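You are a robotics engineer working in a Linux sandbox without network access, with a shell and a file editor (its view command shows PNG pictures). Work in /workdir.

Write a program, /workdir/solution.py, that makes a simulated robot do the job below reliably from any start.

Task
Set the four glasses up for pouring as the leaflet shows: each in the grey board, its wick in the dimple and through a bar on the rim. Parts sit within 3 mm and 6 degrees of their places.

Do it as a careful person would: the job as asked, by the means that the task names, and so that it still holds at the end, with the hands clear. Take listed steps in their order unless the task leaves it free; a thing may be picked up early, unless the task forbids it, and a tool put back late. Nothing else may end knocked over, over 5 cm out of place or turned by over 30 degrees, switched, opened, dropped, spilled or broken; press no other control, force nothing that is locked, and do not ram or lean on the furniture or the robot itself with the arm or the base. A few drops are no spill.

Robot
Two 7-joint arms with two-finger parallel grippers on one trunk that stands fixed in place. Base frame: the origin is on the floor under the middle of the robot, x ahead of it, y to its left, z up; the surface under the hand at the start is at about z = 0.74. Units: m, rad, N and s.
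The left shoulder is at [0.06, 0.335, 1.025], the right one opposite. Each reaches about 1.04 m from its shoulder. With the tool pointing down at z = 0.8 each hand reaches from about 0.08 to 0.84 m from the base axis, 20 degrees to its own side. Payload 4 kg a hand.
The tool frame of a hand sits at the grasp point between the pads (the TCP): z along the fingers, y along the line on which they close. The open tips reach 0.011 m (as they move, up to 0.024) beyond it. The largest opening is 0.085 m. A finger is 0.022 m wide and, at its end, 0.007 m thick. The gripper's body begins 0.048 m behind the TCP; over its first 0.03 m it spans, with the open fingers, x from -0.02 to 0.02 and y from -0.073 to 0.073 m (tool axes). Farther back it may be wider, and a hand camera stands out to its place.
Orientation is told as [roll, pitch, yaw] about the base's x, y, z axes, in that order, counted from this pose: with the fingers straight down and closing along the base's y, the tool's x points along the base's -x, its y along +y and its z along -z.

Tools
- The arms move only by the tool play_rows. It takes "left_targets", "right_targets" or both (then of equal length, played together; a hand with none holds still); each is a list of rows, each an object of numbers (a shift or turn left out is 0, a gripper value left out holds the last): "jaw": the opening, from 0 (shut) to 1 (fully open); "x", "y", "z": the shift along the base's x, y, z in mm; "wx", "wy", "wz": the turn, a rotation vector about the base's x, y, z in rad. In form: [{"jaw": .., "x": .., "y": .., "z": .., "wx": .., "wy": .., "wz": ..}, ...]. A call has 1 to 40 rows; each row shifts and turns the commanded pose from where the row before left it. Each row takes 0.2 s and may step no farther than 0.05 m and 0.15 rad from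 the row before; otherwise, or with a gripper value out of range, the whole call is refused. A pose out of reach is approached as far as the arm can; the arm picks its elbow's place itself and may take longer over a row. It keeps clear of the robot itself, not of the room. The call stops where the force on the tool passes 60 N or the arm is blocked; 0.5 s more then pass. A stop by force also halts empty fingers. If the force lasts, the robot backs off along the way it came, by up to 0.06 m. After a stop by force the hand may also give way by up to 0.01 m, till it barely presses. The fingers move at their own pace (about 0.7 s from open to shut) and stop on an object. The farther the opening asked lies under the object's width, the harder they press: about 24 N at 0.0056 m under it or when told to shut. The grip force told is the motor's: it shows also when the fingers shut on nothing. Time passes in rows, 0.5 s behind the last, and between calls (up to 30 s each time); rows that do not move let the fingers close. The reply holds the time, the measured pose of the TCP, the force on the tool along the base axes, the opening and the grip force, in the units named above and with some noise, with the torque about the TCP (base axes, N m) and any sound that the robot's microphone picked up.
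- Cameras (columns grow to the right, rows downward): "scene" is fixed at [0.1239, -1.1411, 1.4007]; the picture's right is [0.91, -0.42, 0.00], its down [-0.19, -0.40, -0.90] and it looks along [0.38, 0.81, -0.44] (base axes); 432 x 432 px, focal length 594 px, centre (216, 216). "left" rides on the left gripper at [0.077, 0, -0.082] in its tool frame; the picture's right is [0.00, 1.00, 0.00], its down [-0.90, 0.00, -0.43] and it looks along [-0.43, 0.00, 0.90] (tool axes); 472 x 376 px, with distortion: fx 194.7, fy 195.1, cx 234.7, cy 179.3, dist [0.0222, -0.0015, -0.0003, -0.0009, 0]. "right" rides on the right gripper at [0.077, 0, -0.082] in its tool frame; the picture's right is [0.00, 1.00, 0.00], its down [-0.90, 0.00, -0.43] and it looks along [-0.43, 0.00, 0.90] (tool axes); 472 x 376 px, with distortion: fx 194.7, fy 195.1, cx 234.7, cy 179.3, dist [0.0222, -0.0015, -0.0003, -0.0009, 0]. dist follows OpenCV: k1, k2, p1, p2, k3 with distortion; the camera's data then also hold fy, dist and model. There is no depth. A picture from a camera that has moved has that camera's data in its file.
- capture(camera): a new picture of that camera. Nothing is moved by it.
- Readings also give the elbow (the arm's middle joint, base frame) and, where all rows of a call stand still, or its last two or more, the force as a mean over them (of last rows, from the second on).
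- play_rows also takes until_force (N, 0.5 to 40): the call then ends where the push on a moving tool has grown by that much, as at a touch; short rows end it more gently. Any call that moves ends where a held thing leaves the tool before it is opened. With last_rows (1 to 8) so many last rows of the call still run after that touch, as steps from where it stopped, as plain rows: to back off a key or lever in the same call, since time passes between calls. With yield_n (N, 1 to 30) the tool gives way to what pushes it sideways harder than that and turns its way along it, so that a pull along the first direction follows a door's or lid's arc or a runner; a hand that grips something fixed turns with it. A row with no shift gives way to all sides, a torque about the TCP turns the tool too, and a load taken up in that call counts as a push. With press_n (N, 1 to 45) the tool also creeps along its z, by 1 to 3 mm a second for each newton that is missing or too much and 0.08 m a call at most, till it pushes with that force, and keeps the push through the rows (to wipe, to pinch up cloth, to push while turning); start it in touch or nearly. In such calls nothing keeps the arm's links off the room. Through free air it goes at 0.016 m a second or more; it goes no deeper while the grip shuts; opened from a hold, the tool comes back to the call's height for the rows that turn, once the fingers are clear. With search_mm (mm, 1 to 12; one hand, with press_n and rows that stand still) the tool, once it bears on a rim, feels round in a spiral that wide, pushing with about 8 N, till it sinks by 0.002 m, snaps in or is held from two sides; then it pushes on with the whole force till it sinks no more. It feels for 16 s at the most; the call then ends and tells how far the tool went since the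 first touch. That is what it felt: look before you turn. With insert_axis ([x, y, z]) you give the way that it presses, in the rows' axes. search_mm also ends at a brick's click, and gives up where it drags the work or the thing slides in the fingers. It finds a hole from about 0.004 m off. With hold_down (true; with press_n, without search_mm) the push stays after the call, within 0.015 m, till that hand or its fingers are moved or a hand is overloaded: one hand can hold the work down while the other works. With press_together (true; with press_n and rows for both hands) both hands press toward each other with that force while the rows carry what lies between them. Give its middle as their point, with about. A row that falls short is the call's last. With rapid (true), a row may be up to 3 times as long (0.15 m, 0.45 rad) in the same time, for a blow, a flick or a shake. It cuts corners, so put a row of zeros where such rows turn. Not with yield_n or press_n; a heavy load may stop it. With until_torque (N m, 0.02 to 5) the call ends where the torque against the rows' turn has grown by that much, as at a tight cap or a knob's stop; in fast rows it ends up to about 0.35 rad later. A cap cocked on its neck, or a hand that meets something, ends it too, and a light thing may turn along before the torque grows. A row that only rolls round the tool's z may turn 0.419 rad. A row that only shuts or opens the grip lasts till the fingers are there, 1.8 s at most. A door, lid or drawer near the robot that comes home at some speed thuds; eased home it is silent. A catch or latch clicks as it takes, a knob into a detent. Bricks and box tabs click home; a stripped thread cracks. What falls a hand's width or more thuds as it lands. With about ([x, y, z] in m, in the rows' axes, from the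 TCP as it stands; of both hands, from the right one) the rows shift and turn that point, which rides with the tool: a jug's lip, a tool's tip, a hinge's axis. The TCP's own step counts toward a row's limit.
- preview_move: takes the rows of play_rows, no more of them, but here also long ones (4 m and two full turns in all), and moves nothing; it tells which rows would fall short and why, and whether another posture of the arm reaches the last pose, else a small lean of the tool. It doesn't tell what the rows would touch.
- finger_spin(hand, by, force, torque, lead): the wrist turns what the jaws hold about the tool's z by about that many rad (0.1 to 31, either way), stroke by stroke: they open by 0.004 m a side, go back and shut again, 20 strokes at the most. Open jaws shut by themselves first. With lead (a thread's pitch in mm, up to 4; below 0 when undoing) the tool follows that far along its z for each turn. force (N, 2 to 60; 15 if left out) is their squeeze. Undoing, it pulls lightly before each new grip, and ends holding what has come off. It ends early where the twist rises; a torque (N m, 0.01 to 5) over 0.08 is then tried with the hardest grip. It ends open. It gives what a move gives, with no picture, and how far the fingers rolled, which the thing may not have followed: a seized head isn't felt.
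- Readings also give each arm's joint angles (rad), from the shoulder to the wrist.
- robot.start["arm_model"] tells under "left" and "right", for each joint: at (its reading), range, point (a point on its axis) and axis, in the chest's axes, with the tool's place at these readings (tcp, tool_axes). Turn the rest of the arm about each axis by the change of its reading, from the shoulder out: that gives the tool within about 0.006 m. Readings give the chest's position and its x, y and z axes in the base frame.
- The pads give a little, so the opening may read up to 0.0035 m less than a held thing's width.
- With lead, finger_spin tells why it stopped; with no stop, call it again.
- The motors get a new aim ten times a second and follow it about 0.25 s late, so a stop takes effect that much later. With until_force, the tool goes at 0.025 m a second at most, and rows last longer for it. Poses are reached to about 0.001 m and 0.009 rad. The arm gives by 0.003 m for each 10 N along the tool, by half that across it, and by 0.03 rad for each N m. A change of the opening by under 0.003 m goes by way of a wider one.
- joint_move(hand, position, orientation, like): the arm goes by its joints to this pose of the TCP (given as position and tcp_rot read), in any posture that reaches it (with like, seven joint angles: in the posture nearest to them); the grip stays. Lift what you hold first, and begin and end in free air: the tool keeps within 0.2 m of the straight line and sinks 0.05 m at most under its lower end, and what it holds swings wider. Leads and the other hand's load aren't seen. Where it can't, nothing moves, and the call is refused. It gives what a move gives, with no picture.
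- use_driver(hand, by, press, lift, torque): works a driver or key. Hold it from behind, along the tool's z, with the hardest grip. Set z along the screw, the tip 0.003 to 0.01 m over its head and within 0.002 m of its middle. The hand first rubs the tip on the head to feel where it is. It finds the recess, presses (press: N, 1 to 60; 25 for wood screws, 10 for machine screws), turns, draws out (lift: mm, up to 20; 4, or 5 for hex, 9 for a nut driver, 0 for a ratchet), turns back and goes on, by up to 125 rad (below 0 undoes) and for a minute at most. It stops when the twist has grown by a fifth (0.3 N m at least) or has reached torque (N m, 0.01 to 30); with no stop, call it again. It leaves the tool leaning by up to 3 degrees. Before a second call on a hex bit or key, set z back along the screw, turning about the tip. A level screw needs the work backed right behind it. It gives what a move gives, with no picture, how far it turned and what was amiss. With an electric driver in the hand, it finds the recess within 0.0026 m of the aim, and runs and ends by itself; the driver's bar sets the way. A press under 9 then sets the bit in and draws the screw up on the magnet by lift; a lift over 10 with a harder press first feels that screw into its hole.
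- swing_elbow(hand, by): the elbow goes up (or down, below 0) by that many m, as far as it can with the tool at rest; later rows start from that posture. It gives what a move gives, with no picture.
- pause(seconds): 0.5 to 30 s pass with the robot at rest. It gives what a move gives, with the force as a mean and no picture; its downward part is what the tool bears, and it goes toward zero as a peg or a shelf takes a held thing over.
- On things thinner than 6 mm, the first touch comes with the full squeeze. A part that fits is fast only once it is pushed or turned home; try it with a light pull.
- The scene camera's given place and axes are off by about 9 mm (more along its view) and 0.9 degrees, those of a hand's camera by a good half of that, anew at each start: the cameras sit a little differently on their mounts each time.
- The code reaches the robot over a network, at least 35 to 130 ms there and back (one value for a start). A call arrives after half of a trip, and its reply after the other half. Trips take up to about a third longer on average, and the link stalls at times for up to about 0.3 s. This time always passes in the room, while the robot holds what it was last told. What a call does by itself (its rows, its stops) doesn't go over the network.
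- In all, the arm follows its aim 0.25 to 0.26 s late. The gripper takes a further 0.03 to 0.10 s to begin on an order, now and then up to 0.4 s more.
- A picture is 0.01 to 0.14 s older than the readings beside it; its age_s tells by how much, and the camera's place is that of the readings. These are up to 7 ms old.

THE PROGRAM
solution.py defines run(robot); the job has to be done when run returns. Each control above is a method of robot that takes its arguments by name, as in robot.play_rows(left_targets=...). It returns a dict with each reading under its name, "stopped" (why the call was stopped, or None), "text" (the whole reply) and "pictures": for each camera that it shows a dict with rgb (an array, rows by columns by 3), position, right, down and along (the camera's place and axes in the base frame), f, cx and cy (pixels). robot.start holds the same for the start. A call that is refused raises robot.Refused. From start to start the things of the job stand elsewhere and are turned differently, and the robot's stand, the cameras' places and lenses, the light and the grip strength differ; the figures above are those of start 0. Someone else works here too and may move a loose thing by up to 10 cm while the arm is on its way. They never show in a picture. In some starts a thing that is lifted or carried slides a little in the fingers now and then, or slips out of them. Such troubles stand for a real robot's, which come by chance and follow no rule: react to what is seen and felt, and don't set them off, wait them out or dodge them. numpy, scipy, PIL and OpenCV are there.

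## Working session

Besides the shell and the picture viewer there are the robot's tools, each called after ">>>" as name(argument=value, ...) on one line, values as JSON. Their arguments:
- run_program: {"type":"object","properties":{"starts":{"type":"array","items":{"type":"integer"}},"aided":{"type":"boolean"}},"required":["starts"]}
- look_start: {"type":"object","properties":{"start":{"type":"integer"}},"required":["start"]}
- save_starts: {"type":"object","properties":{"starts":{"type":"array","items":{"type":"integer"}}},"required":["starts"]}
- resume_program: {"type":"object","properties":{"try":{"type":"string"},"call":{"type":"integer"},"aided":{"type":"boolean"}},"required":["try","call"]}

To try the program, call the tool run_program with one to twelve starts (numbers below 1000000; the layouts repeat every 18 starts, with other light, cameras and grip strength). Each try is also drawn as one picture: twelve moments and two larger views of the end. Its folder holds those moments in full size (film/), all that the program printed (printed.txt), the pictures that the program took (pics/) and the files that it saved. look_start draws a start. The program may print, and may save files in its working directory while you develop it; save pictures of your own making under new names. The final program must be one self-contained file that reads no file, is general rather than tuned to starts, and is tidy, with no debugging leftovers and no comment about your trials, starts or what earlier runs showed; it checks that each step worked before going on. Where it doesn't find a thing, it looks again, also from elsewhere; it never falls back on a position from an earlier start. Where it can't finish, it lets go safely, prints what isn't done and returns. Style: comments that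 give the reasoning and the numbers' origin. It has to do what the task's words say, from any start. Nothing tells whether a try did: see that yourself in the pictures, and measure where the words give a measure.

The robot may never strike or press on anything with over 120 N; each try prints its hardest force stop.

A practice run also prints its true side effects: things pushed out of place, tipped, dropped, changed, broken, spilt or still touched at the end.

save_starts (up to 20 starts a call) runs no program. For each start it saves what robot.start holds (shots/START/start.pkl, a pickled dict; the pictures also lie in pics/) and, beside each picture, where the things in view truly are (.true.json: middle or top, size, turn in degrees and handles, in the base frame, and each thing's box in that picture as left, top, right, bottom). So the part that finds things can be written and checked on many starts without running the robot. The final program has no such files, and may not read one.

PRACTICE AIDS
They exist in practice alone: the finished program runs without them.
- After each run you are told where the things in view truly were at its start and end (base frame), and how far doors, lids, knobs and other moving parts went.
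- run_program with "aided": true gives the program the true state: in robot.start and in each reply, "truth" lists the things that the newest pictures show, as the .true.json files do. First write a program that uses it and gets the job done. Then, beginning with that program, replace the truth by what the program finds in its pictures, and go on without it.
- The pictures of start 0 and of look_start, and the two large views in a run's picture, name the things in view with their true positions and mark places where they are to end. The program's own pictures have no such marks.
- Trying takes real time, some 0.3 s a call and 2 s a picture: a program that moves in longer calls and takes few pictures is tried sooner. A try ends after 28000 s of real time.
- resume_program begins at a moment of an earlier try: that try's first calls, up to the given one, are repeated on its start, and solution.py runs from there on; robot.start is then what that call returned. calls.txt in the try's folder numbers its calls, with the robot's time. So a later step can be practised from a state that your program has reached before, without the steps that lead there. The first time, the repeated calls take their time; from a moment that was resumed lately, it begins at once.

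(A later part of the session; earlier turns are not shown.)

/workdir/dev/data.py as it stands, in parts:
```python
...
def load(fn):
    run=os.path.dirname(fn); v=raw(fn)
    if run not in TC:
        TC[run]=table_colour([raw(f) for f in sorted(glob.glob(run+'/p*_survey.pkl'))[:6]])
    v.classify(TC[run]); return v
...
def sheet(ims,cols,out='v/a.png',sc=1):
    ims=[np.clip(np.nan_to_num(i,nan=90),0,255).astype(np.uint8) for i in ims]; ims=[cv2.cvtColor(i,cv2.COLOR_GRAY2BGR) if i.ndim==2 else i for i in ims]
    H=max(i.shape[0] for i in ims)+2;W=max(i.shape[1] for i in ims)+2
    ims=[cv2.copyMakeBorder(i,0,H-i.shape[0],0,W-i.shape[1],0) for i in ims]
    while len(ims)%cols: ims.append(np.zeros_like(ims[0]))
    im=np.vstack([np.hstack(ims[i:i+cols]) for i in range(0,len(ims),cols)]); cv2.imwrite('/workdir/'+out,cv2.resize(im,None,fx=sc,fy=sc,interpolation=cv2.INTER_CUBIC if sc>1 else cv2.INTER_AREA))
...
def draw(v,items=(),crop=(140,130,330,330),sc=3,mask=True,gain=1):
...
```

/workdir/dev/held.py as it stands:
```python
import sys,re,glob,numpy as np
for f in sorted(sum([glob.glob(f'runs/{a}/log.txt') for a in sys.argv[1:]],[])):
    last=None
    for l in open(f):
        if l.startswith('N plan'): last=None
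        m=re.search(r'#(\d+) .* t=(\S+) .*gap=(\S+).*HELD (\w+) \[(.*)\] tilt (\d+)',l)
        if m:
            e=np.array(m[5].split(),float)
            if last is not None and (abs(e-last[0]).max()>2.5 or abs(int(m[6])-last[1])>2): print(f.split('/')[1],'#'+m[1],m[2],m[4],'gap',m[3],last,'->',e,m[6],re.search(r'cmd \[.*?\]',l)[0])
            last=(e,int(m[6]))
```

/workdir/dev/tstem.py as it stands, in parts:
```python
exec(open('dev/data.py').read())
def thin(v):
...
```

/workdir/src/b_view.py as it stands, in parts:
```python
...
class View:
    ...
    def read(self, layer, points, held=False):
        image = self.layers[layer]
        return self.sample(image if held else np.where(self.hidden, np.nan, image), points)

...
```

>>> run_program(starts=[8,12,6,10], aided=true)

```text
start 8: the program ran to its end; ended at 2538 s after 1593 calls; force stops 0; side effects: none; picture: runs/014_start8/film.png
truly, at the start (base frame, m): amber glass middle [0.514, 0.097, 0.769], turned -6.0 degrees; tabbed wick middle [0.537, -0.087, 0.795], turned -96.0 degrees; wick bar middle [0.485, -0.316, 0.747], turned -177.0 degrees; frosted glass middle [0.691, 0.108, 0.769], turned -167.0 degrees; tabbed wick middle [0.533, -0.129, 0.795], turned -96.0 degrees; wick bar middle [0.627, -0.439, 0.747], turned -173.0 degrees; frosted glass middle [0.611, 0.173, 0.769], turned 38.0 degrees; tabbed wick middle [0.528, -0.171, 0.795], turned -96.0 degrees; wick bar middle [0.734, -0.426, 0.747], turned 133.0 degrees; amber glass middle [0.778, 0.146, 0.769], turned -60.0 degrees; tabbed wick middle [0.524, -0.213, 0.795], turned -96.0 degrees; wick bar middle [0.626, -0.343, 0.747], turned -166.0 degrees; wick rest middle [0.53, -0.15, 0.746], turned -96.0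 degrees; pouring board middle [0.63, -0.12, 0.752], turned -90.0 degrees; gift tray middle [0.602, 0.425, 0.755], turned -90.0 degrees; leaflet middle [0.893, -0.145, 0.873], turned -96.0 degrees
truly, at the end (base frame, m): amber glass middle [0.629, -0.001, 0.781], turned -6.0 degrees; tabbed wick middle [0.629, -0.001, 0.803], turned -37.0 degrees; wick bar middle [0.629, -0.001, 0.811], turned -180.0 degrees; frosted glass middle [0.629, -0.08, 0.781], turned -121.0 degrees; tabbed wick middle [0.63, -0.08, 0.804], turned -41.0 degrees; wick bar middle [0.631, -0.159, 0.811], turned -180.0 degrees; frosted glass middle [0.631, -0.161, 0.781], turned 82.0 degrees; tabbed wick middle [0.631, -0.16, 0.804], turned -38.0 degrees; wick bar middle [0.631, -0.239, 0.811], turned 180.0 degrees; amber glass middle [0.631, -0.239, 0.781], turned -31.0 degrees; tabbed wick middle [0.632, -0.24, 0.803], turned -98.0 degrees; wick bar middle [0.628, -0.08, 0.811], turned -180.0 degrees; wick rest middle [0.531, -0.15, 0.746], turned -96.0 degrees; pouring board middle [0.63, -0.12, 0.752], turned -90.0 degrees; gift tray middle [0.602, 0.425, 0.755], turned -90.0 degrees
Setback: the glass does not enter its socket
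Setback: the bar does not sit right
Setback: no amber glass shows within reach
Setback: no amber glass shows within reach
Setback: no amber glass shows within reach
Setback: no amber glass shows within reach
Setback: no amber glass shows within reach
Setback: the bar does not sit right
Setback: no frosted glass shows within reach
Setback: no frosted glass shows within reach
Setback: no frosted glass shows within reach
Setback: no frosted glass shows within reach
Setback: no frosted glass shows within reach
Setback: the bar does not sit right
Setback: no frosted glass shows within reach
Setback: no frosted glass shows within reach
Setback: no frosted glass shows within reach
Setback: no frosted glass shows within reach
Setback: no frosted glass shows within reach
Setback: the bar does not settle on the rim
Setback: the bar does not sit right
Setback: no amber glass shows within reach
Setback: no amber glass shows within reach
Setback: no amber glass shows within reach
Setback: no amber glass shows within reach
Not done: socket 1 from the left lacks its glass, wick, bar; socket 2 from the left lacks its glass, wick, bar; socket 3 from the left lacks its glass, wick, bar; socket 4 from the left lacks its glass, wick, bar

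start 12: the program ran to its end; ended at 2770 s after 1699 calls; force stops 0; side effects: none; picture: runs/014_start12/film.png
truly, at the start (base frame, m): amber glass middle [0.514, 0.096, 0.769], turned -79.0 degrees; tabbed wick middle [0.571, -0.103, 0.795], turned -91.0 degrees; wick bar middle [0.528, -0.405, 0.747], turned 50.0 degrees; frosted glass middle [0.526, 0.017, 0.769], turned 141.0 degrees; tabbed wick middle [0.57, -0.145, 0.795], turned -91.0 degrees; wick bar middle [0.616, -0.392, 0.747], turned 134.0 degrees; frosted glass middle [0.681, 0.197, 0.769], turned -111.0 degrees; tabbed wick middle [0.569, -0.187, 0.795], turned -91.0 degrees; wick bar middle [0.778, -0.183, 0.747], turned 116.0 degrees; amber glass middle [0.713, 0.107, 0.769], turned -61.0 degrees; tabbed wick middle [0.569, -0.229, 0.795], turned -91.0 degrees; wick bar middle [0.778, -0.311, 0.747], turned -101.0 degrees; wick rest middle [0.57, -0.166, 0.746], turned -91.0 degrees; pouring board middle [0.68, -0.12, 0.752], turned -90.0 degrees
truly, at the end (base frame, m): amber glass middle [0.681, -0.24, 0.781], turned -34.0 degrees; tabbed wick middle [0.681, 0.0, 0.803], turned -31.0 degrees; wick bar middle [0.697, -0.146, 0.812], turned 15.0 degrees; frosted glass middle [0.681, -0.08, 0.781], turned -129.0 degrees; tabbed wick middle [0.681, -0.081, 0.803], turned -31.0 degrees; wick bar middle [0.68, -0.081, 0.811], turned -180.0 degrees; frosted glass middle [0.679, -0.16, 0.781], turned -80.0 degrees; tabbed wick middle [0.692, -0.15, 0.802], turned -39.0 degrees; wick bar middle [0.682, -0.239, 0.811], turned -179.0 degrees; amber glass middle [0.681, 0.0, 0.781], turned -77.0 degrees; tabbed wick middle [0.681, -0.24, 0.804], turned -92.0 degrees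; wick bar middle [0.681, 0.0, 0.811], turned -180.0 degrees; wick rest middle [0.57, -0.166, 0.746], turned -91.0 degrees; pouring board middle [0.68, -0.12, 0.752], turned -90.0 degrees; gift tray middle [0.652, 0.425, 0.755], turned -90.0 degrees
Setback: the glass does not sit right
Setback: no amber glass shows within reach
Setback: no amber glass shows within reach
Setback: no amber glass shows within reach
Setback: the bar does not sit right
Setback: no amber glass shows within reach
Setback: no amber glass shows within reach
Setback: no amber glass shows within reach
Setback: no amber glass shows within reach
Setback: no amber glass shows within reach
Setback: the bar is not where it was
Setback: the bar does not sit right
Setback: no frosted glass shows within reach
Setback: no frosted glass shows within reach
Setback: no frosted glass shows within reach
Setback: no frosted glass shows within reach
Setback: the bar does not sit right
Setback: no frosted glass shows within reach
Setback: no frosted glass shows within reach
Setback: no frosted glass shows within reach
Setback: no frosted glass shows within reach
Setback: no frosted glass shows within reach
Setback: the bar has shifted in the fingers
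Setback: the bar has shifted in the fingers
Setback: no amber glass shows within reach
Setback: the bar has shifted in the fingers
Setback: the bar does not sit right
Setback: no amber glass shows within reach
Not done: socket 1 from the left lacks its glass, wick, bar; socket 2 from the left lacks its glass, wick, bar; socket 3 from the left lacks its wick, bar; socket 4 from the left lacks its glass, wick, bar

start 6: the program ran to its end; ended at 2489 s after 1569 calls; force stops 0; side effects: none; picture: runs/014_start6/film.png
truly, at the start (base frame, m): amber glass middle [0.569, 0.14, 0.769], turned -23.0 degrees; tabbed wick middle [0.62, -0.191, 0.795], turned -103.0 degrees; wick bar middle [0.729, -0.412, 0.747], turned 3.0 degrees; frosted glass middle [0.592, -0.028, 0.769], turned -52.0 degrees; tabbed wick middle [0.61, -0.232, 0.795], turned -103.0 degrees; wick bar middle [0.847, -0.346, 0.747], turned -78.0 degrees; frosted glass middle [0.69, 0.097, 0.769], turned 174.0 degrees; tabbed wick middle [0.601, -0.273, 0.795], turned -103.0 degrees; wick bar middle [0.61, -0.445, 0.747], turned 134.0 degrees; amber glass middle [0.886, 0.122, 0.769], turned -131.0 degrees; tabbed wick middle [0.592, -0.314, 0.795], turned -103.0 degrees; wick bar middle [0.53, -0.389, 0.747], turned -106.0 degrees; wick rest middle [0.606, -0.252, 0.746], turned -103.0 degrees; pouring board middle [0.73, -0.17, 0.752], turned -90.0 degrees; gift tray middle [0.702, 0.375, 0.755], turned -90.0 degrees
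truly, at the end (base frame, m): amber glass middle [0.731, -0.05, 0.781], turned -23.0 degrees; tabbed wick middle [0.731, -0.05, 0.803], turned -42.0 degrees; wick bar middle [0.731, -0.051, 0.811], turned 0.0 degrees; frosted glass middle [0.73, -0.13, 0.781], turned -7.0 degrees; tabbed wick middle [0.73, -0.129, 0.804], turned -177.0 degrees; wick bar middle [0.729, -0.128, 0.811], turned 0.0 degrees; frosted glass middle [0.73, -0.21, 0.781], turned -141.0 degrees; tabbed wick middle [0.73, -0.21, 0.804], turned -45.0 degrees; wick bar middle [0.729, -0.211, 0.811], turned -180.0 degrees; amber glass middle [0.731, -0.29, 0.781], turned -117.0 degrees; tabbed wick middle [0.731, -0.29, 0.803], turned -103.0 degrees; wick bar middle [0.732, -0.408, 0.747], turned 180.0 degrees; wick rest middle [0.605, -0.252, 0.746], turned -103.0 degrees; pouring board middle [0.73, -0.17, 0.752], turned -90.0 degrees
Setback: the bar does not sit right
Setback: no amber glass shows within reach
Setback: no amber glass shows within reach
Setback: no amber glass shows within reach
Setback: no amber glass shows within reach
Setback: no amber glass shows within reach
Setback: the bar does not sit right
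Setback: no frosted glass shows within reach
Setback: no frosted glass shows within reach
Setback: no frosted glass shows within reach
Setback: no frosted glass shows within reach
Setback: no frosted glass shows within reach
Setback: the bar does not sit right
Setback: no frosted glass shows within reach
Setback: no frosted glass shows within reach
Setback: no frosted glass shows within reach
Setback: no frosted glass shows within reach
Setback: no frosted glass shows within reach
Setback: the bar has slid in the fingers
Setback: the bar has slid in the fingers
Setback: the bar has slid in the fingers
Setback: the bar has slid in the fingers
Setback: the bar has slid in the fingers
Setback: the bar has slid in the fingers
Not done: socket 1 from the left lacks its glass, wick, bar; socket 2 from the left lacks its glass, wick, bar; socket 3 from the left lacks its glass, wick, bar; socket 4 from the left lacks its bar

start 10: the program ran to its end; ended at 2447 s after 1517 calls; force stops 0; side effects: none; picture: runs/014_start10/film.png
truly, at the start (base frame, m): amber glass middle [0.76, 0.107, 0.769], turned 132.0 degrees; tabbed wick middle [0.555, -0.139, 0.795], turned -82.0 degrees; wick bar middle [0.615, -0.342, 0.747], turned 64.0 degrees; frosted glass middle [0.628, 0.068, 0.769], turned 30.0 degrees; tabbed wick middle [0.561, -0.181, 0.795], turned -82.0 degrees; wick bar middle [0.687, -0.431, 0.747], turned 2.0 degrees; frosted glass middle [0.62, -0.022, 0.769], turned 116.0 degrees; tabbed wick middle [0.567, -0.222, 0.795], turned -82.0 degrees; wick bar middle [0.712, -0.511, 0.747], turned -118.0 degrees; amber glass middle [0.614, 0.151, 0.769], turned 94.0 degrees; tabbed wick middle [0.573, -0.264, 0.795], turned -82.0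 degrees; wick bar middle [0.833, -0.37, 0.747], turned 64.0 degrees; wick rest middle [0.564, -0.202, 0.746], turned -82.0 degrees; gift tray middle [0.702, 0.375, 0.755], turned -90.0 degrees
truly, at the end (base frame, m): amber glass middle [0.731, -0.29, 0.781], turned 162.0 degrees; tabbed wick middle [0.731, -0.13, 0.803], turned -40.0 degrees; wick bar middle [0.731, -0.13, 0.811], turned 0.0 degrees; frosted glass middle [0.731, -0.211, 0.781], turned 75.0 degrees; tabbed wick middle [0.73, -0.211, 0.804], turned -40.0 degrees; wick bar middle [0.642, -0.067, 0.749], turned -76.0 degrees; frosted glass middle [0.73, -0.13, 0.781], turned 131.0 degrees; tabbed wick middle [0.567, -0.222, 0.795], turned -82.0 degrees; wick bar middle [0.73, -0.212, 0.811], turned 180.0 degrees; amber glass middle [0.596, -0.093, 0.765], turned 172.0 degrees; tabbed wick middle [0.731, -0.291, 0.804], turned -79.0 degrees; wick bar middle [0.73, -0.292, 0.811], turned -180.0 degrees; wick rest middle [0.564, -0.202, 0.746], turned -82.0 degrees; pouring board middle [0.73, -0.17, 0.752], turned -90.0 degrees
Setback: the bar is not where it was
Setback: the bar does not sit right
Setback: no amber glass shows within reach
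Setback: no amber glass shows within reach
Setback: the amber glass is not where it was
Setback: no amber glass shows within reach
Setback: the bar does not sit right
Setback: no frosted glass shows within reach
Setback: no frosted glass shows within reach
Setback: no frosted glass shows within reach
Setback: no frosted glass shows within reach
Setback: no frosted glass shows within reach
Setback: the arm fell short of its goal
Setback: the bar does not sit right
Setback: no frosted glass shows within reach
Setback: no frosted glass shows within reach
Setback: no frosted glass shows within reach
Setback: no frosted glass shows within reach
Setback: the bar has shifted in the fingers
Setback: the bar does not sit right
Setback: the amber glass is not where it was
Setback: no amber glass shows within reach
Setback: no amber glass shows within reach
Setback: no amber glass shows within reach
Not done: socket 1 from the left lacks its glass, wick, bar; socket 2 from the left lacks its glass, wick, bar; socket 3 from the left lacks its glass, wick, bar; socket 4 from the left lacks its glass, wick, bar
```

```bash
cd /workdir; for s in 6 8 10 12; do echo == $s; awk '/^N PRINT.*bar does not sit/{exit} /^N read_slot/' runs/014_start$s/log.txt | sed -E 's/N read_slot (.).*q=(....).*/\1\2/' | tr '\n' ' '; echo; grep -E "^N (touch_down|rub)" runs/014_start$s/log.txt | sed -E 's/N touch_down (.)[a-z]* /\1/; s/N rub.*/R/' | tr '\n' ' '; echo;  done; grep -h "^N look_at_load" runs/014_start6/log.txt runs/014_start12/log.txt | grep " bar " | cut -c16-130; python3 dev/held.py '014*' | cut -c1-150 | head -20
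```

```text
== 6
a0.38 w0.15 f0.49 w0.06 f0.47 w0.08 a0.40 w0.12 a0.40 w0.78 b0.02 f0.47 w0.68 b0.03 f0.49 w0.70 b0.06 a0.44 w0.77 b0.02 a0.28 
a-0.7 f-0.2 f-0.9 a-1.2 w1.5 R w1.4 R w-0.1 w1.7 R b2.1 b1.6 b0.4 
== 8
a0.46 w0.14 f0.47 w0.17 f0.47 w0.10 a0.46 w0.14 f0.50 w0.16 f0.48 w0.11 a-0.0 a0.46 w0.14 a0.53 w0.77 b0.02 f0.48 w0.66 b0.09 f0.47 w0.67 b0.03 a0.51 w0.77 b0.03 a0.32 
a-2.1 f-0.8 f-0.9 a7.7 a-1.0 w-0.2 w-0.2 w1.7 R w2.1 R b-0.2 b0.0 b-0.2 b3.1 b-0.1 
== 10
a0.47 w0.18 b0.07 f0.45 w0.15 f0.47 w0.12 a0.44 w0.18 b0.09 f0.46 w0.61 b0.02 f0.46 w0.64 b0.04 a0.47 w0.17 b0.00 f0.47 w0.66 b0.08 f0.46 w0.66 b0.02 a0.41 w0.17 a0.41 w0.79 b0.08 a0.00 
a-1.2 f-0.4 f-0.9 a-0.6 w-0.3 w-0.1 w1.5 R b0.1 b-0.0 b0.1 b-0.0 
== 12
a0.36 w0.14 f0.48 w0.16 f0.49 w0.12 a0.33 a0.40 w0.14 f0.48 w0.11 f0.48 w0.09 a0.35 a0.35 f0.48 w0.10 f0.48 w0.10 a0.34 a0.38 w0.14 f0.46 w0.22 b0.03 f0.48 w0.12 a0.34 a0.37 w0.14 f0.49 w0.13 f0.49 w0.12 a0.39 w0.14 a0.41 w0.75 b0.07 f0.47 w0.61 b0.02 f0.49 w0.62 b0.03 a0.40 w0.77 b0.07 a0.27 
a-0.7 f-0.8 f0.2 a-0.9 w1.4 R w0.0 w1.6 R w1.6 R b-0.2 b-0.3 b1.8 b0.1 
bar [731.6 -80.6 862.7] tilt 0 d=4.4 q=0.59 err [ 0.7 -0.6  0.2] ttilt 0 dyaw -0.1
bar [ 730.2 -161.5  861.4] tilt 0 d=2.6 q=0.38 err [ 0.3 -0.5 -2.1] ttilt 1 dyaw 0.0
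bar [ 730.3 -181.2  876.4] tilt 0 d=6.7 q=0.58 err [ 1.3 -0.2  0.9] ttilt 1 dyaw 0.0
bar [ 730.8 -260.4  882. ] tilt 0 d=12.4 q=0.54 err [ 1.9 -0.4  6.5] ttilt 1 dyaw -0.3
bar [ 731.2 -262.   884.6] tilt 0 d=11.1 q=0.55 err [1.3 0.  5.1] ttilt 0 dyaw -0.3
bar [ 730.9 -261.6  885.1] tilt 0 d=11.2 q=0.54 err [ 1.9 -0.6  5.6] ttilt 0 dyaw -0.2
bar [ 730.4 -261.   884.2] tilt 0 d=11.7 q=0.56 err [ 1.4 -0.1  4.7] ttilt 1 dyaw -0.3
bar [ 732.7 -260.6  886.5] tilt 0 d=14.2 q=0.54 err [ 1.7 -0.6  8. ] ttilt 1 dyaw -0.1
bar [ 730.7 -261.5  885.2] tilt 0 d=11.7 q=0.56 err [ 0.7 -0.5  5.7] ttilt 0 dyaw -0.0
bar [682.3 -31.4 865.4] tilt 0 d=7.7 q=0.56 err [ 2.3 -0.4  0.9] ttilt 1 dyaw 0.2
bar [ 683.4 -111.3  868.1] tilt 0 d=8.3 q=0.54 err [ 2.4 -0.2  1.6] ttilt 0 dyaw -0.1
bar [ 682.4 -130.9  875.6] tilt 0 d=6.1 q=0.54 err [2.4 0.1 2.1] ttilt 0 dyaw 0.4
bar [ 681.7 -214.2  863.2] tilt 0 d=5.1 q=0.30 err [ 0.7 -4.2 -2.3] ttilt 1 dyaw -0.8
bar [ 680.7 -213.6  862.5] tilt 0 d=5.4 q=0.30 err [ 0.7 -3.6 -2. ] ttilt 0 dyaw -0.0
bar [ 681.2 -214.3  863.7] tilt 0 d=5.0 q=0.29 err [ 0.2 -4.3 -1.8] ttilt 0 dyaw 0.1
bar [ 680.7 -206.6  863.9] tilt 0 d=5.0 q=0.33 err [ 0.7  3.4 -1.6] ttilt 1 dyaw -1.0
014_start12 #1042 1699.8 bar gap 17.9 (array([-0.7, -1.3,  0.4]), 0) -> [-1.3 -0.1 -2.3] 0 cmd [148.6 276.6 110.4]
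014_start6 #126 197.2 frosted gap 61.5 (array([-0.3,  0.8,  0.9]), 1) -> [0.3 1.4 3.6] 0 cmd [0 0 0]
014_start6 #1186 1878.2 bar gap 17.8 (array([-0.4, -0.1,  0.5]), 1) -> [-1.7  0.4 -6.8] 0 cmd [   1.  -147.6 -122. ]
014_start6 #1249 1978.5 bar gap 18.1 (array([-0.1, -0.4,  0. ]), 1) -> [-1.4 -0.2 -4.8] 0 cmd [   0.6 -146.1 -124.6]
014_start6 #1309 2071.8 bar gap 18.2 (array([-0.9,  0.4, -0.2]), 0) -> [-1.2  0.4 -4.9] 0 cmd [   1.1 -146.5 -125.1]
014_start6 #1373 2176.4 bar gap 18.4 (array([-0. , -0.2,  1.2]), 0) -> [-1.4 -0.  -4.5] 0 cmd [   1.5 -146.9 -124.3]
014_start6 #1433 2271.1 bar gap 18.0 (array([-0.6,  0.2, -0.1]), 1) -> [-1.6  0.8 -7.5] 0 cmd [  -0.6 -147.4 -125.8]
014_start6 #1497 2372.9 bar gap 17.9 (array([-0.8,  0.3,  0.2]), 0) -> [-1.6  0.1 -5.5] 1 cmd [   1.2 -146.5 -125.3]
014_start8 #147 233.4 amber gap 48.9 (array([-1. , -0.2,  0.5]), 0) -> [-1.2 -1.6 -2.5] 2 cmd [-147.2 -389.5   32.1]
014_start8 #150 235.8 amber gap 48.9 (array([-1.2, -1.6, -2.5]), 2) -> [-1.  -0.5  0.4] 2 cmd [1.6 1.  0. ]
014_start8 #1262 2009.2 bar gap 17.9 (array([-0.4,  1. ,  1. ]), 0) -> [-1.4  0.7 -2.9] 0 cmd [-104.7  213.3  111. ]
```

```bash
cd /workdir; export OMP_NUM_THREADS=1; cat > /tmp/a.py <<'E'
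exec(open('dev/data.py').read())
import re
ims=[]
for run in ('014_start6','014_start10'):
    L=open(f'runs/{run}/log.txt').read(); L=L[:L.index('bar does not sit')]
    n=[int(x) for x in re.findall(r'pic (\d+) inspect',L)]
    for i in n[-4:]:
        v=load(f'/workdir/runs/{run}/p{i:03d}_inspect.pkl'); ims.append(draw(v,crop=(60,40,412,220),sc=2,mask=False))
sheet(ims,2)
E
python3 /tmp/a.py
```

```text
(no output)
```

View /workdir/v/a.png

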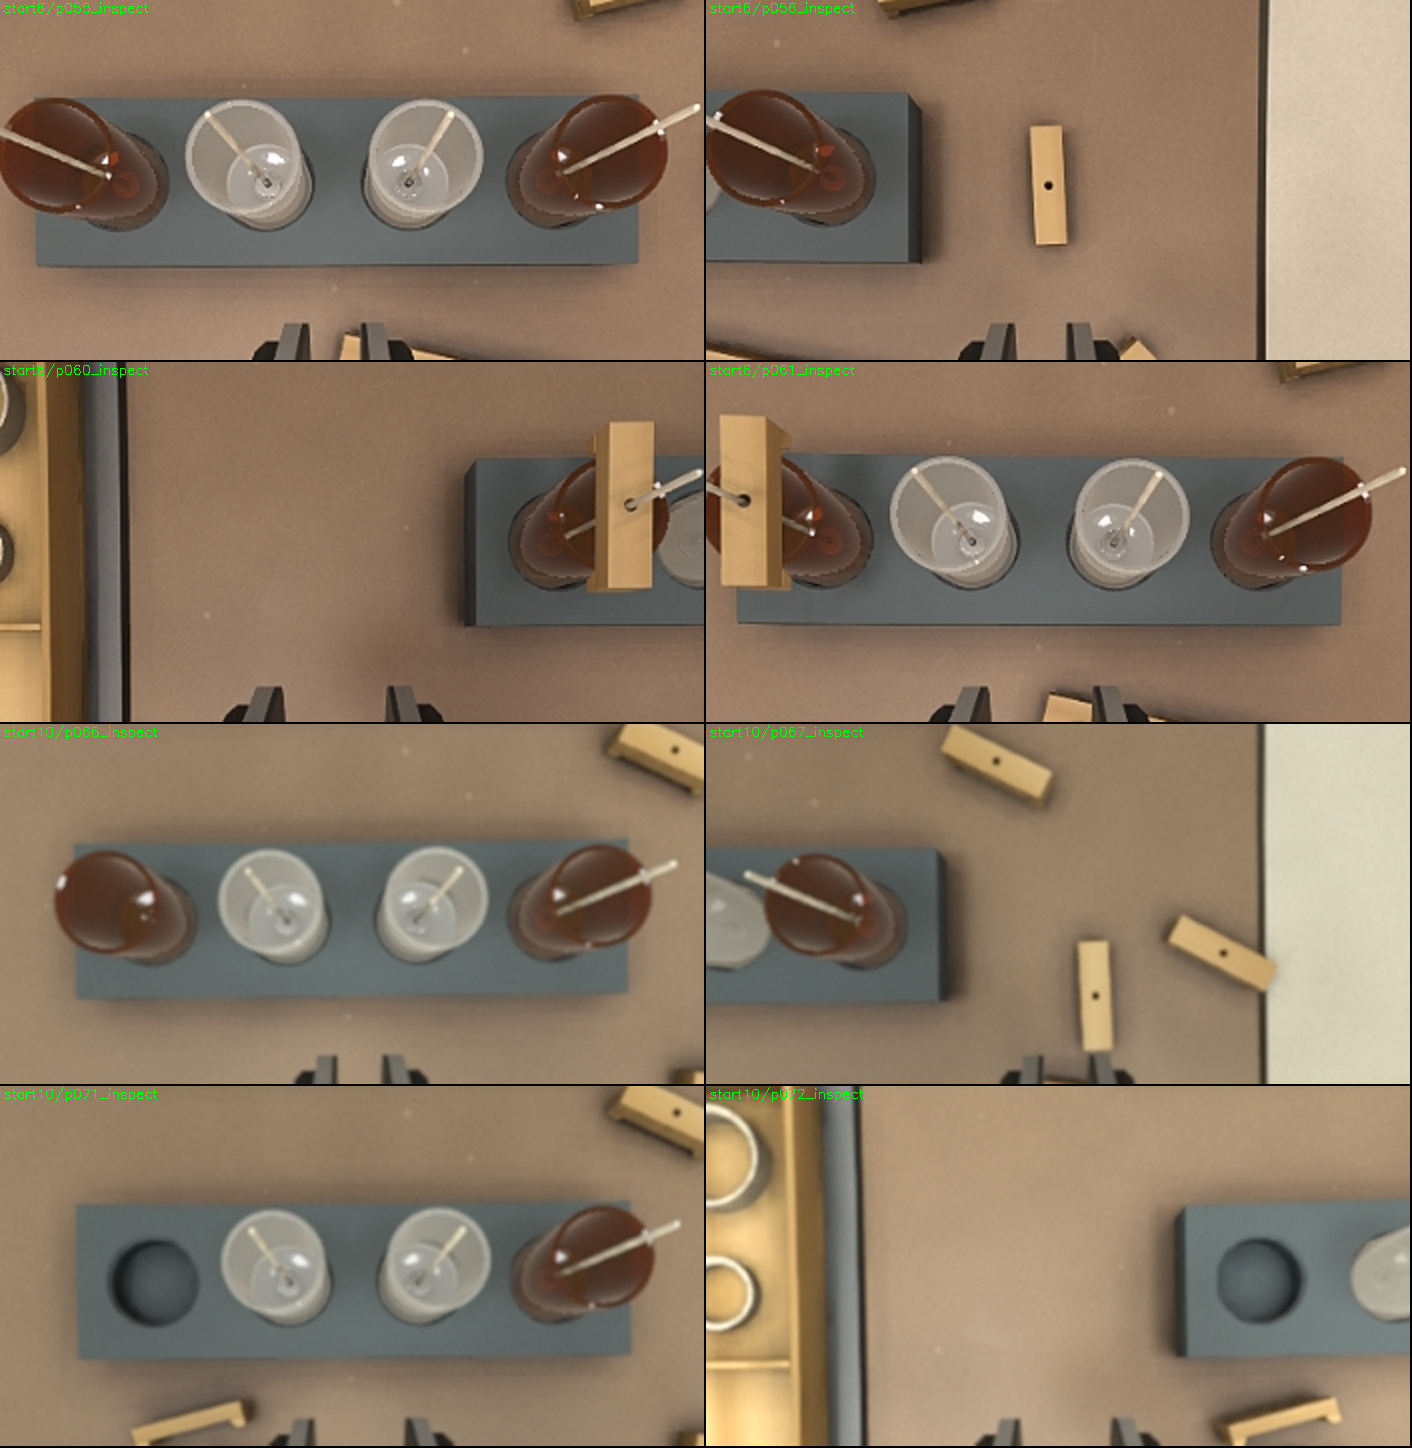

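```bash
cd /workdir && ls && wc -l src/*.py dev/*.py && cat build.sh && cat src/a_base.py src/b_view.py
```

```text
__pycache__
build.sh
dev
dump.py
old
pics
runs
shots
solution.py
src
start0
v
  143 src/a_base.py
   79 src/b_view.py
  140 src/c_fit.py
   87 src/d_map.py
  130 src/e_arm.py
  112 src/f_bench.py
   76 src/g_plan.py
  153 src/h_hand.py
  167 src/i_job.py
   96 dev/aid1.py
  109 dev/aid2.py
   21 dev/cam0.py
   72 dev/core1.py
   40 dev/data.py
   10 dev/held.py
   74 dev/hooks.py
   34 dev/lib0.py
   34 dev/lib1.py
   19 dev/play.py
   23 dev/sheet.py
   25 dev/stat1.py
    9 dev/t1.py
   48 dev/tcal.py
   46 dev/tcal2.py
   22 dev/tfit.py
   30 dev/tstem.py
   18 dev/tsurv.py
   20 dev/vis1.py
 1837 total
#!/bin/bash
cd /workdir; cat src/*.py > solution.py; [ "$1" = dev ] && cat dev/hooks.py >> solution.py; python3 -m py_compile solution.py && wc -l solution.py
"""Sets four candle glasses up for pouring: glasses into the board, wicks into the dimples, bars on."""
import functools
import itertools

import cv2
import numpy as np
from scipy import ndimage, optimize
from scipy.spatial.transform import Rotation

DEG = np.pi / 180
X, Y, UP = np.eye(3)
TABLE = 0.74

BOARD = (0.330, 0.092, 0.025)
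SOCKETS = (0.12, 0.04, -0.04, -0.12)
SOCKET_FLOOR = 0.012
GLASS = (0.050, 0.050, 0.058)
RIM_RADIUS = 0.0232
DIMPLE_FLOOR, DIMPLE_DEPTH = 0.004, 0.002
WICK = (0.003, 0.003, 0.095)
TAB_RADIUS = 0.0075
REST = (0.170, 0.040, 0.013)
POCKETS = (0.063, 0.021, -0.021, -0.063)
POCKET_FLOOR = 0.008
BAR = (0.068, 0.018, 0.015)
BAR_FEET = 0.006
LEAFLET = (0.42, 0.20, 0.265)
SIZES = dict(board=BOARD, amber=GLASS, frosted=GLASS, wick=WICK, rest=REST, bar=BAR, leaflet=LEAFLET)
ORDER = ("amber", "frosted", "frosted", "amber")
COUNTS = dict(amber=2, frosted=2, wick=4, bar=4)
NAMES = dict(amber="amber glass", frosted="frosted glass", wick="wick", bar="bar")


def turn(vector):
    return Rotation.from_rotvec(vector).as_matrix()


def wrap(angle, period=2 * np.pi):
    return (angle + period / 2) % period - period / 2


def ramp(value, low, high):
    return np.clip((value - low) / (high - low), 0, 1)


def norm(vector):
    return np.linalg.norm(vector, axis=-1)


def grid(*axes):
    return np.stack(np.meshgrid(*axes, indexing="ij"), -1)


def circle(count):
    angles = np.arange(count) * 2 * np.pi / count
    return np.c_[np.cos(angles), np.sin(angles), np.zeros(count)]


class Pose:
    """Where a frame lies: its origin p and its axes, the columns of R."""

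    def __init__(self, p=(0, 0, 0), R=np.eye(3)):
        self.p, self.R = np.array(p, float), R

    def __matmul__(self, other):
        return Pose(self.p + self.R @ other.p, self.R @ other.R)

    def __call__(self, points):
        return np.asarray(points) @ self.R.T + self.p

    def inverse(self):
        return Pose(-self.R.T @ self.p, self.R.T)

    def shifted(self, by):
        return Pose(self.p + by, self.R)

    @property
    def yaw(self):
        return np.arctan2(self.R[1, 0], self.R[0, 0])

    @property
    def tilt(self):
        return np.arccos(np.clip(self.R[2, 2], -1, 1))


def fingertip(gap):
    """How far the tips reach beyond the TCP: they swing on an arc from 24 mm (shut) to 11 mm (open)."""
    return np.interp(gap, [0, 0.02, 0.04, 0.06, 0.07, 0.085], [0.024, 0.0236, 0.0218, 0.0183, 0.0158, 0.011])


def hand_boxes(gap):
    """The hand as boxes in the tool frame, ((x0, x1), (y0, y1), (z0, z1)) each."""
    tip, half = fingertip(gap), gap / 2
    finger = [((-0.011, 0.011), (half, half + 0.007), (tip - 0.008, tip)),
              ((-0.011, 0.011), (half, half + 0.014), (tip - 0.034, tip - 0.008)),
              ((-0.016, 0.016), (half, half + 0.033), (tip - 0.056, tip - 0.036)),
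              ((-0.020, 0.020), (half, half / 2 + 0.052), (-0.095, tip - 0.058)),
              ((-0.020, 0.020), (0, 0.045), (-0.095, -0.048))]
    mirrored = [(x, (-y[1], -y[0]), z) for x, y, z in finger]
    camera = ((0.064, 0.097), (-0.014, 0.014), (-0.115, -0.084))
    body = [((-0.057, 0.038), (-0.03, 0.03), (-0.16, -0.083)),
            ((-0.040, 0.077), (-0.047, 0.047), (-0.17, -0.143)),
            ((-0.050, 0.050), (-0.05, 0.05), (-0.30, -0.22))]
    return finger + mirrored + [camera] + body


def box_points(box, spacing=0.008):
    axes = [np.linspace(low, high, int(np.ceil((high - low) / spacing)) + 1) for low, high in box]
    points = grid(*axes).reshape(-1, 3)
    return points[np.isclose(points[:, :, None], box).any(2).sum(1) >= 2]


@functools.lru_cache(None)
def hand_points(gap):
    return np.vstack([box_points(box, 0.007 if box[2][1] > -0.03 else 0.012) for box in hand_boxes(gap)])


class Trouble(Exception):
    """A step did not go as planned."""


class Thing:
    """A part on the table. Its frame lies in the middle of its foot, z up and x along its length."""

    def __init__(self, kind, pose, astray=False):
        self.kind, self.pose, self.size, self.astray = kind, pose, np.array(SIZES[kind]), astray

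    @property
    def middle(self):
        return self.pose(UP * self.size[2] / 2)

    def pieces(self):
        """The part as convex pieces, each a cloud of points in its frame."""
        length, width, height = self.size
        if self.kind in ORDER:
            return [np.vstack([circle(20) * width / 2 + UP * z for z in np.linspace(0, height, 5)])]
        if self.kind == "wick":
            stem = [circle(4) * 0.002 + UP * z for z in np.linspace(0, height, 9)]
            return [circle(8) * TAB_RADIUS] + [np.vstack(pair) for pair in zip(stem, stem[1:])]
        if self.kind == "leaflet":
            return [grid([-length / 2, length / 2], [(z - 0.01) * np.tan(25 * DEG) - width / 2, width / 2], [z]).reshape(-1, 3)
                    for z in np.arange(0.01, height + 0.01, 0.01)]
        return [box_points(((-length / 2, length / 2), (-width / 2, width / 2), (0, height)))]


def disc(radius):
    return cv2.getStructuringElement(cv2.MORPH_ELLIPSE, (2 * radius + 1,) * 2)


def thin_lines(image):
    """By how much each pixel stands out as part of something bright and under 7 px wide."""
    return cv2.morphologyEx(cv2.GaussianBlur(image.astype(np.float32), (0, 0), 0.6), cv2.MORPH_TOPHAT, disc(3))


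class View:
    """A hand camera's picture, with the maps between its pixels and the room."""

    def __init__(self, picture, tool, gap, mount):
        self.rgb = picture["rgb"].astype(np.float32)
        self.focal = np.array([picture["f"], picture["fy"]])
        self.centre = np.array([picture["cx"], picture["cy"]])
        self.distortion = picture["dist"]
        axes = np.array([picture["right"], picture["down"], picture["along"]]).T
        self.nominal = Pose(picture["position"], Rotation.from_matrix(axes).as_matrix())
        self.tool, self.gap, self.layers = tool, gap, {}
        self.remount(mount)

    def remount(self, mount):
        self.camera = self.nominal @ mount

    def pixels(self, points):
        local = (points - self.camera.p) @ self.camera.R
        depth = np.maximum(local[..., 2], 1e-3)
        x, y = np.clip(local[..., 0] / depth, -2, 2), np.clip(local[..., 1] / depth, -2, 2)
        k1, k2, p1, p2, k3 = self.distortion
        r2 = x * x + y * y
        gain = 1 + r2 * (k1 + r2 * (k2 + r2 * k3))
        bent = [x * gain + 2 * p1 * x * y + p2 * (r2 + 2 * x * x), y * gain + p1 * (r2 + 2 * y * y) + 2 * p2 * x * y]
        return np.stack(bent, -1) * self.focal + self.centre

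    def sample(self, image, points):
        """The image's values where the points show; NaN outside the picture."""
        spot = self.pixels(points)
        return ndimage.map_coordinates(image, [spot[..., 1], spot[..., 0]], order=1, cval=np.nan)

    def read(self, layer, points, held=False):
        image = self.layers[layer]
        return self.sample(image if held else np.where(self.hidden, np.nan, image), points)

    def classify(self, table_colour):
        relative = (self.rgb + 2) / (table_colour + 2)
        r, g, b = np.moveaxis(relative, -1, 0)
        smooth = np.log(cv2.GaussianBlur(relative.astype(np.float32), (0, 0), 0.6))
        light, red, blue = smooth[..., 1], smooth[..., 0] - smooth[..., 1], smooth[..., 2] - smooth[..., 1]
        cold = blue - red
        self.layers = dict(
            table=ramp(np.hypot(red, blue), 0.11, 0.06),
            board=ramp(cold, 0.31, 0.40) * ramp(light, 0.12, 0),
            wood=ramp(blue, -0.05, -0.12) * ramp(red, 0.18, 0.11) * ramp(light, -0.45, -0.15),
            amber=ramp(red, 0.10, 0.22) * ramp(light, -0.1, -0.35),
            frosted=ramp(cold, 0.07, 0.15) * ramp(light, -0.28, -0.12) * ramp(cold, 0.42, 0.36),
            light=light, red=red, blue=blue, cold=cold, b=b, yellow=g - 0.8 * b, warm=r - 0.63 * b,
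            thin=np.minimum(np.maximum(thin_lines(b) / 0.2, thin_lines(g - 0.8 * b) / 0.07), 1.5))
        hidden = np.zeros(g.shape, np.uint8)
        for box in hand_boxes(self.gap)[:10]:
            corners = self.pixels(self.tool(grid(*box).reshape(-1, 3)))
            cv2.fillConvexPoly(hidden, cv2.convexHull(corners.round().astype(np.int32)), 1)
        self.hidden = cv2.dilate(hidden, np.ones((3, 3), np.uint8)) > 0


def table_colour(views):
    """The commonest hue in front of the robot is the table top's."""
    points = grid(np.arange(0.42, 0.8, 0.015), np.arange(-0.48, 0.16, 0.015), [TABLE]).reshape(-1, 3)
    colours = np.vstack([np.stack([view.sample(view.rgb[..., i], points) for i in range(3)], -1) for view in views])
    colours = colours[colours[:, 1] > 45]
    hues = np.log((colours[:, [0, 2]] + 2) / (colours[:, [1]] + 2))
    alike = norm(hues[::20, None] - hues) < 0.05
    return np.median(colours[alike[alike.sum(1).argmax()]], 0)


def nearest(views, point):
    return sorted(views, key=lambda view: norm(view.camera.p - point))[:3]
```

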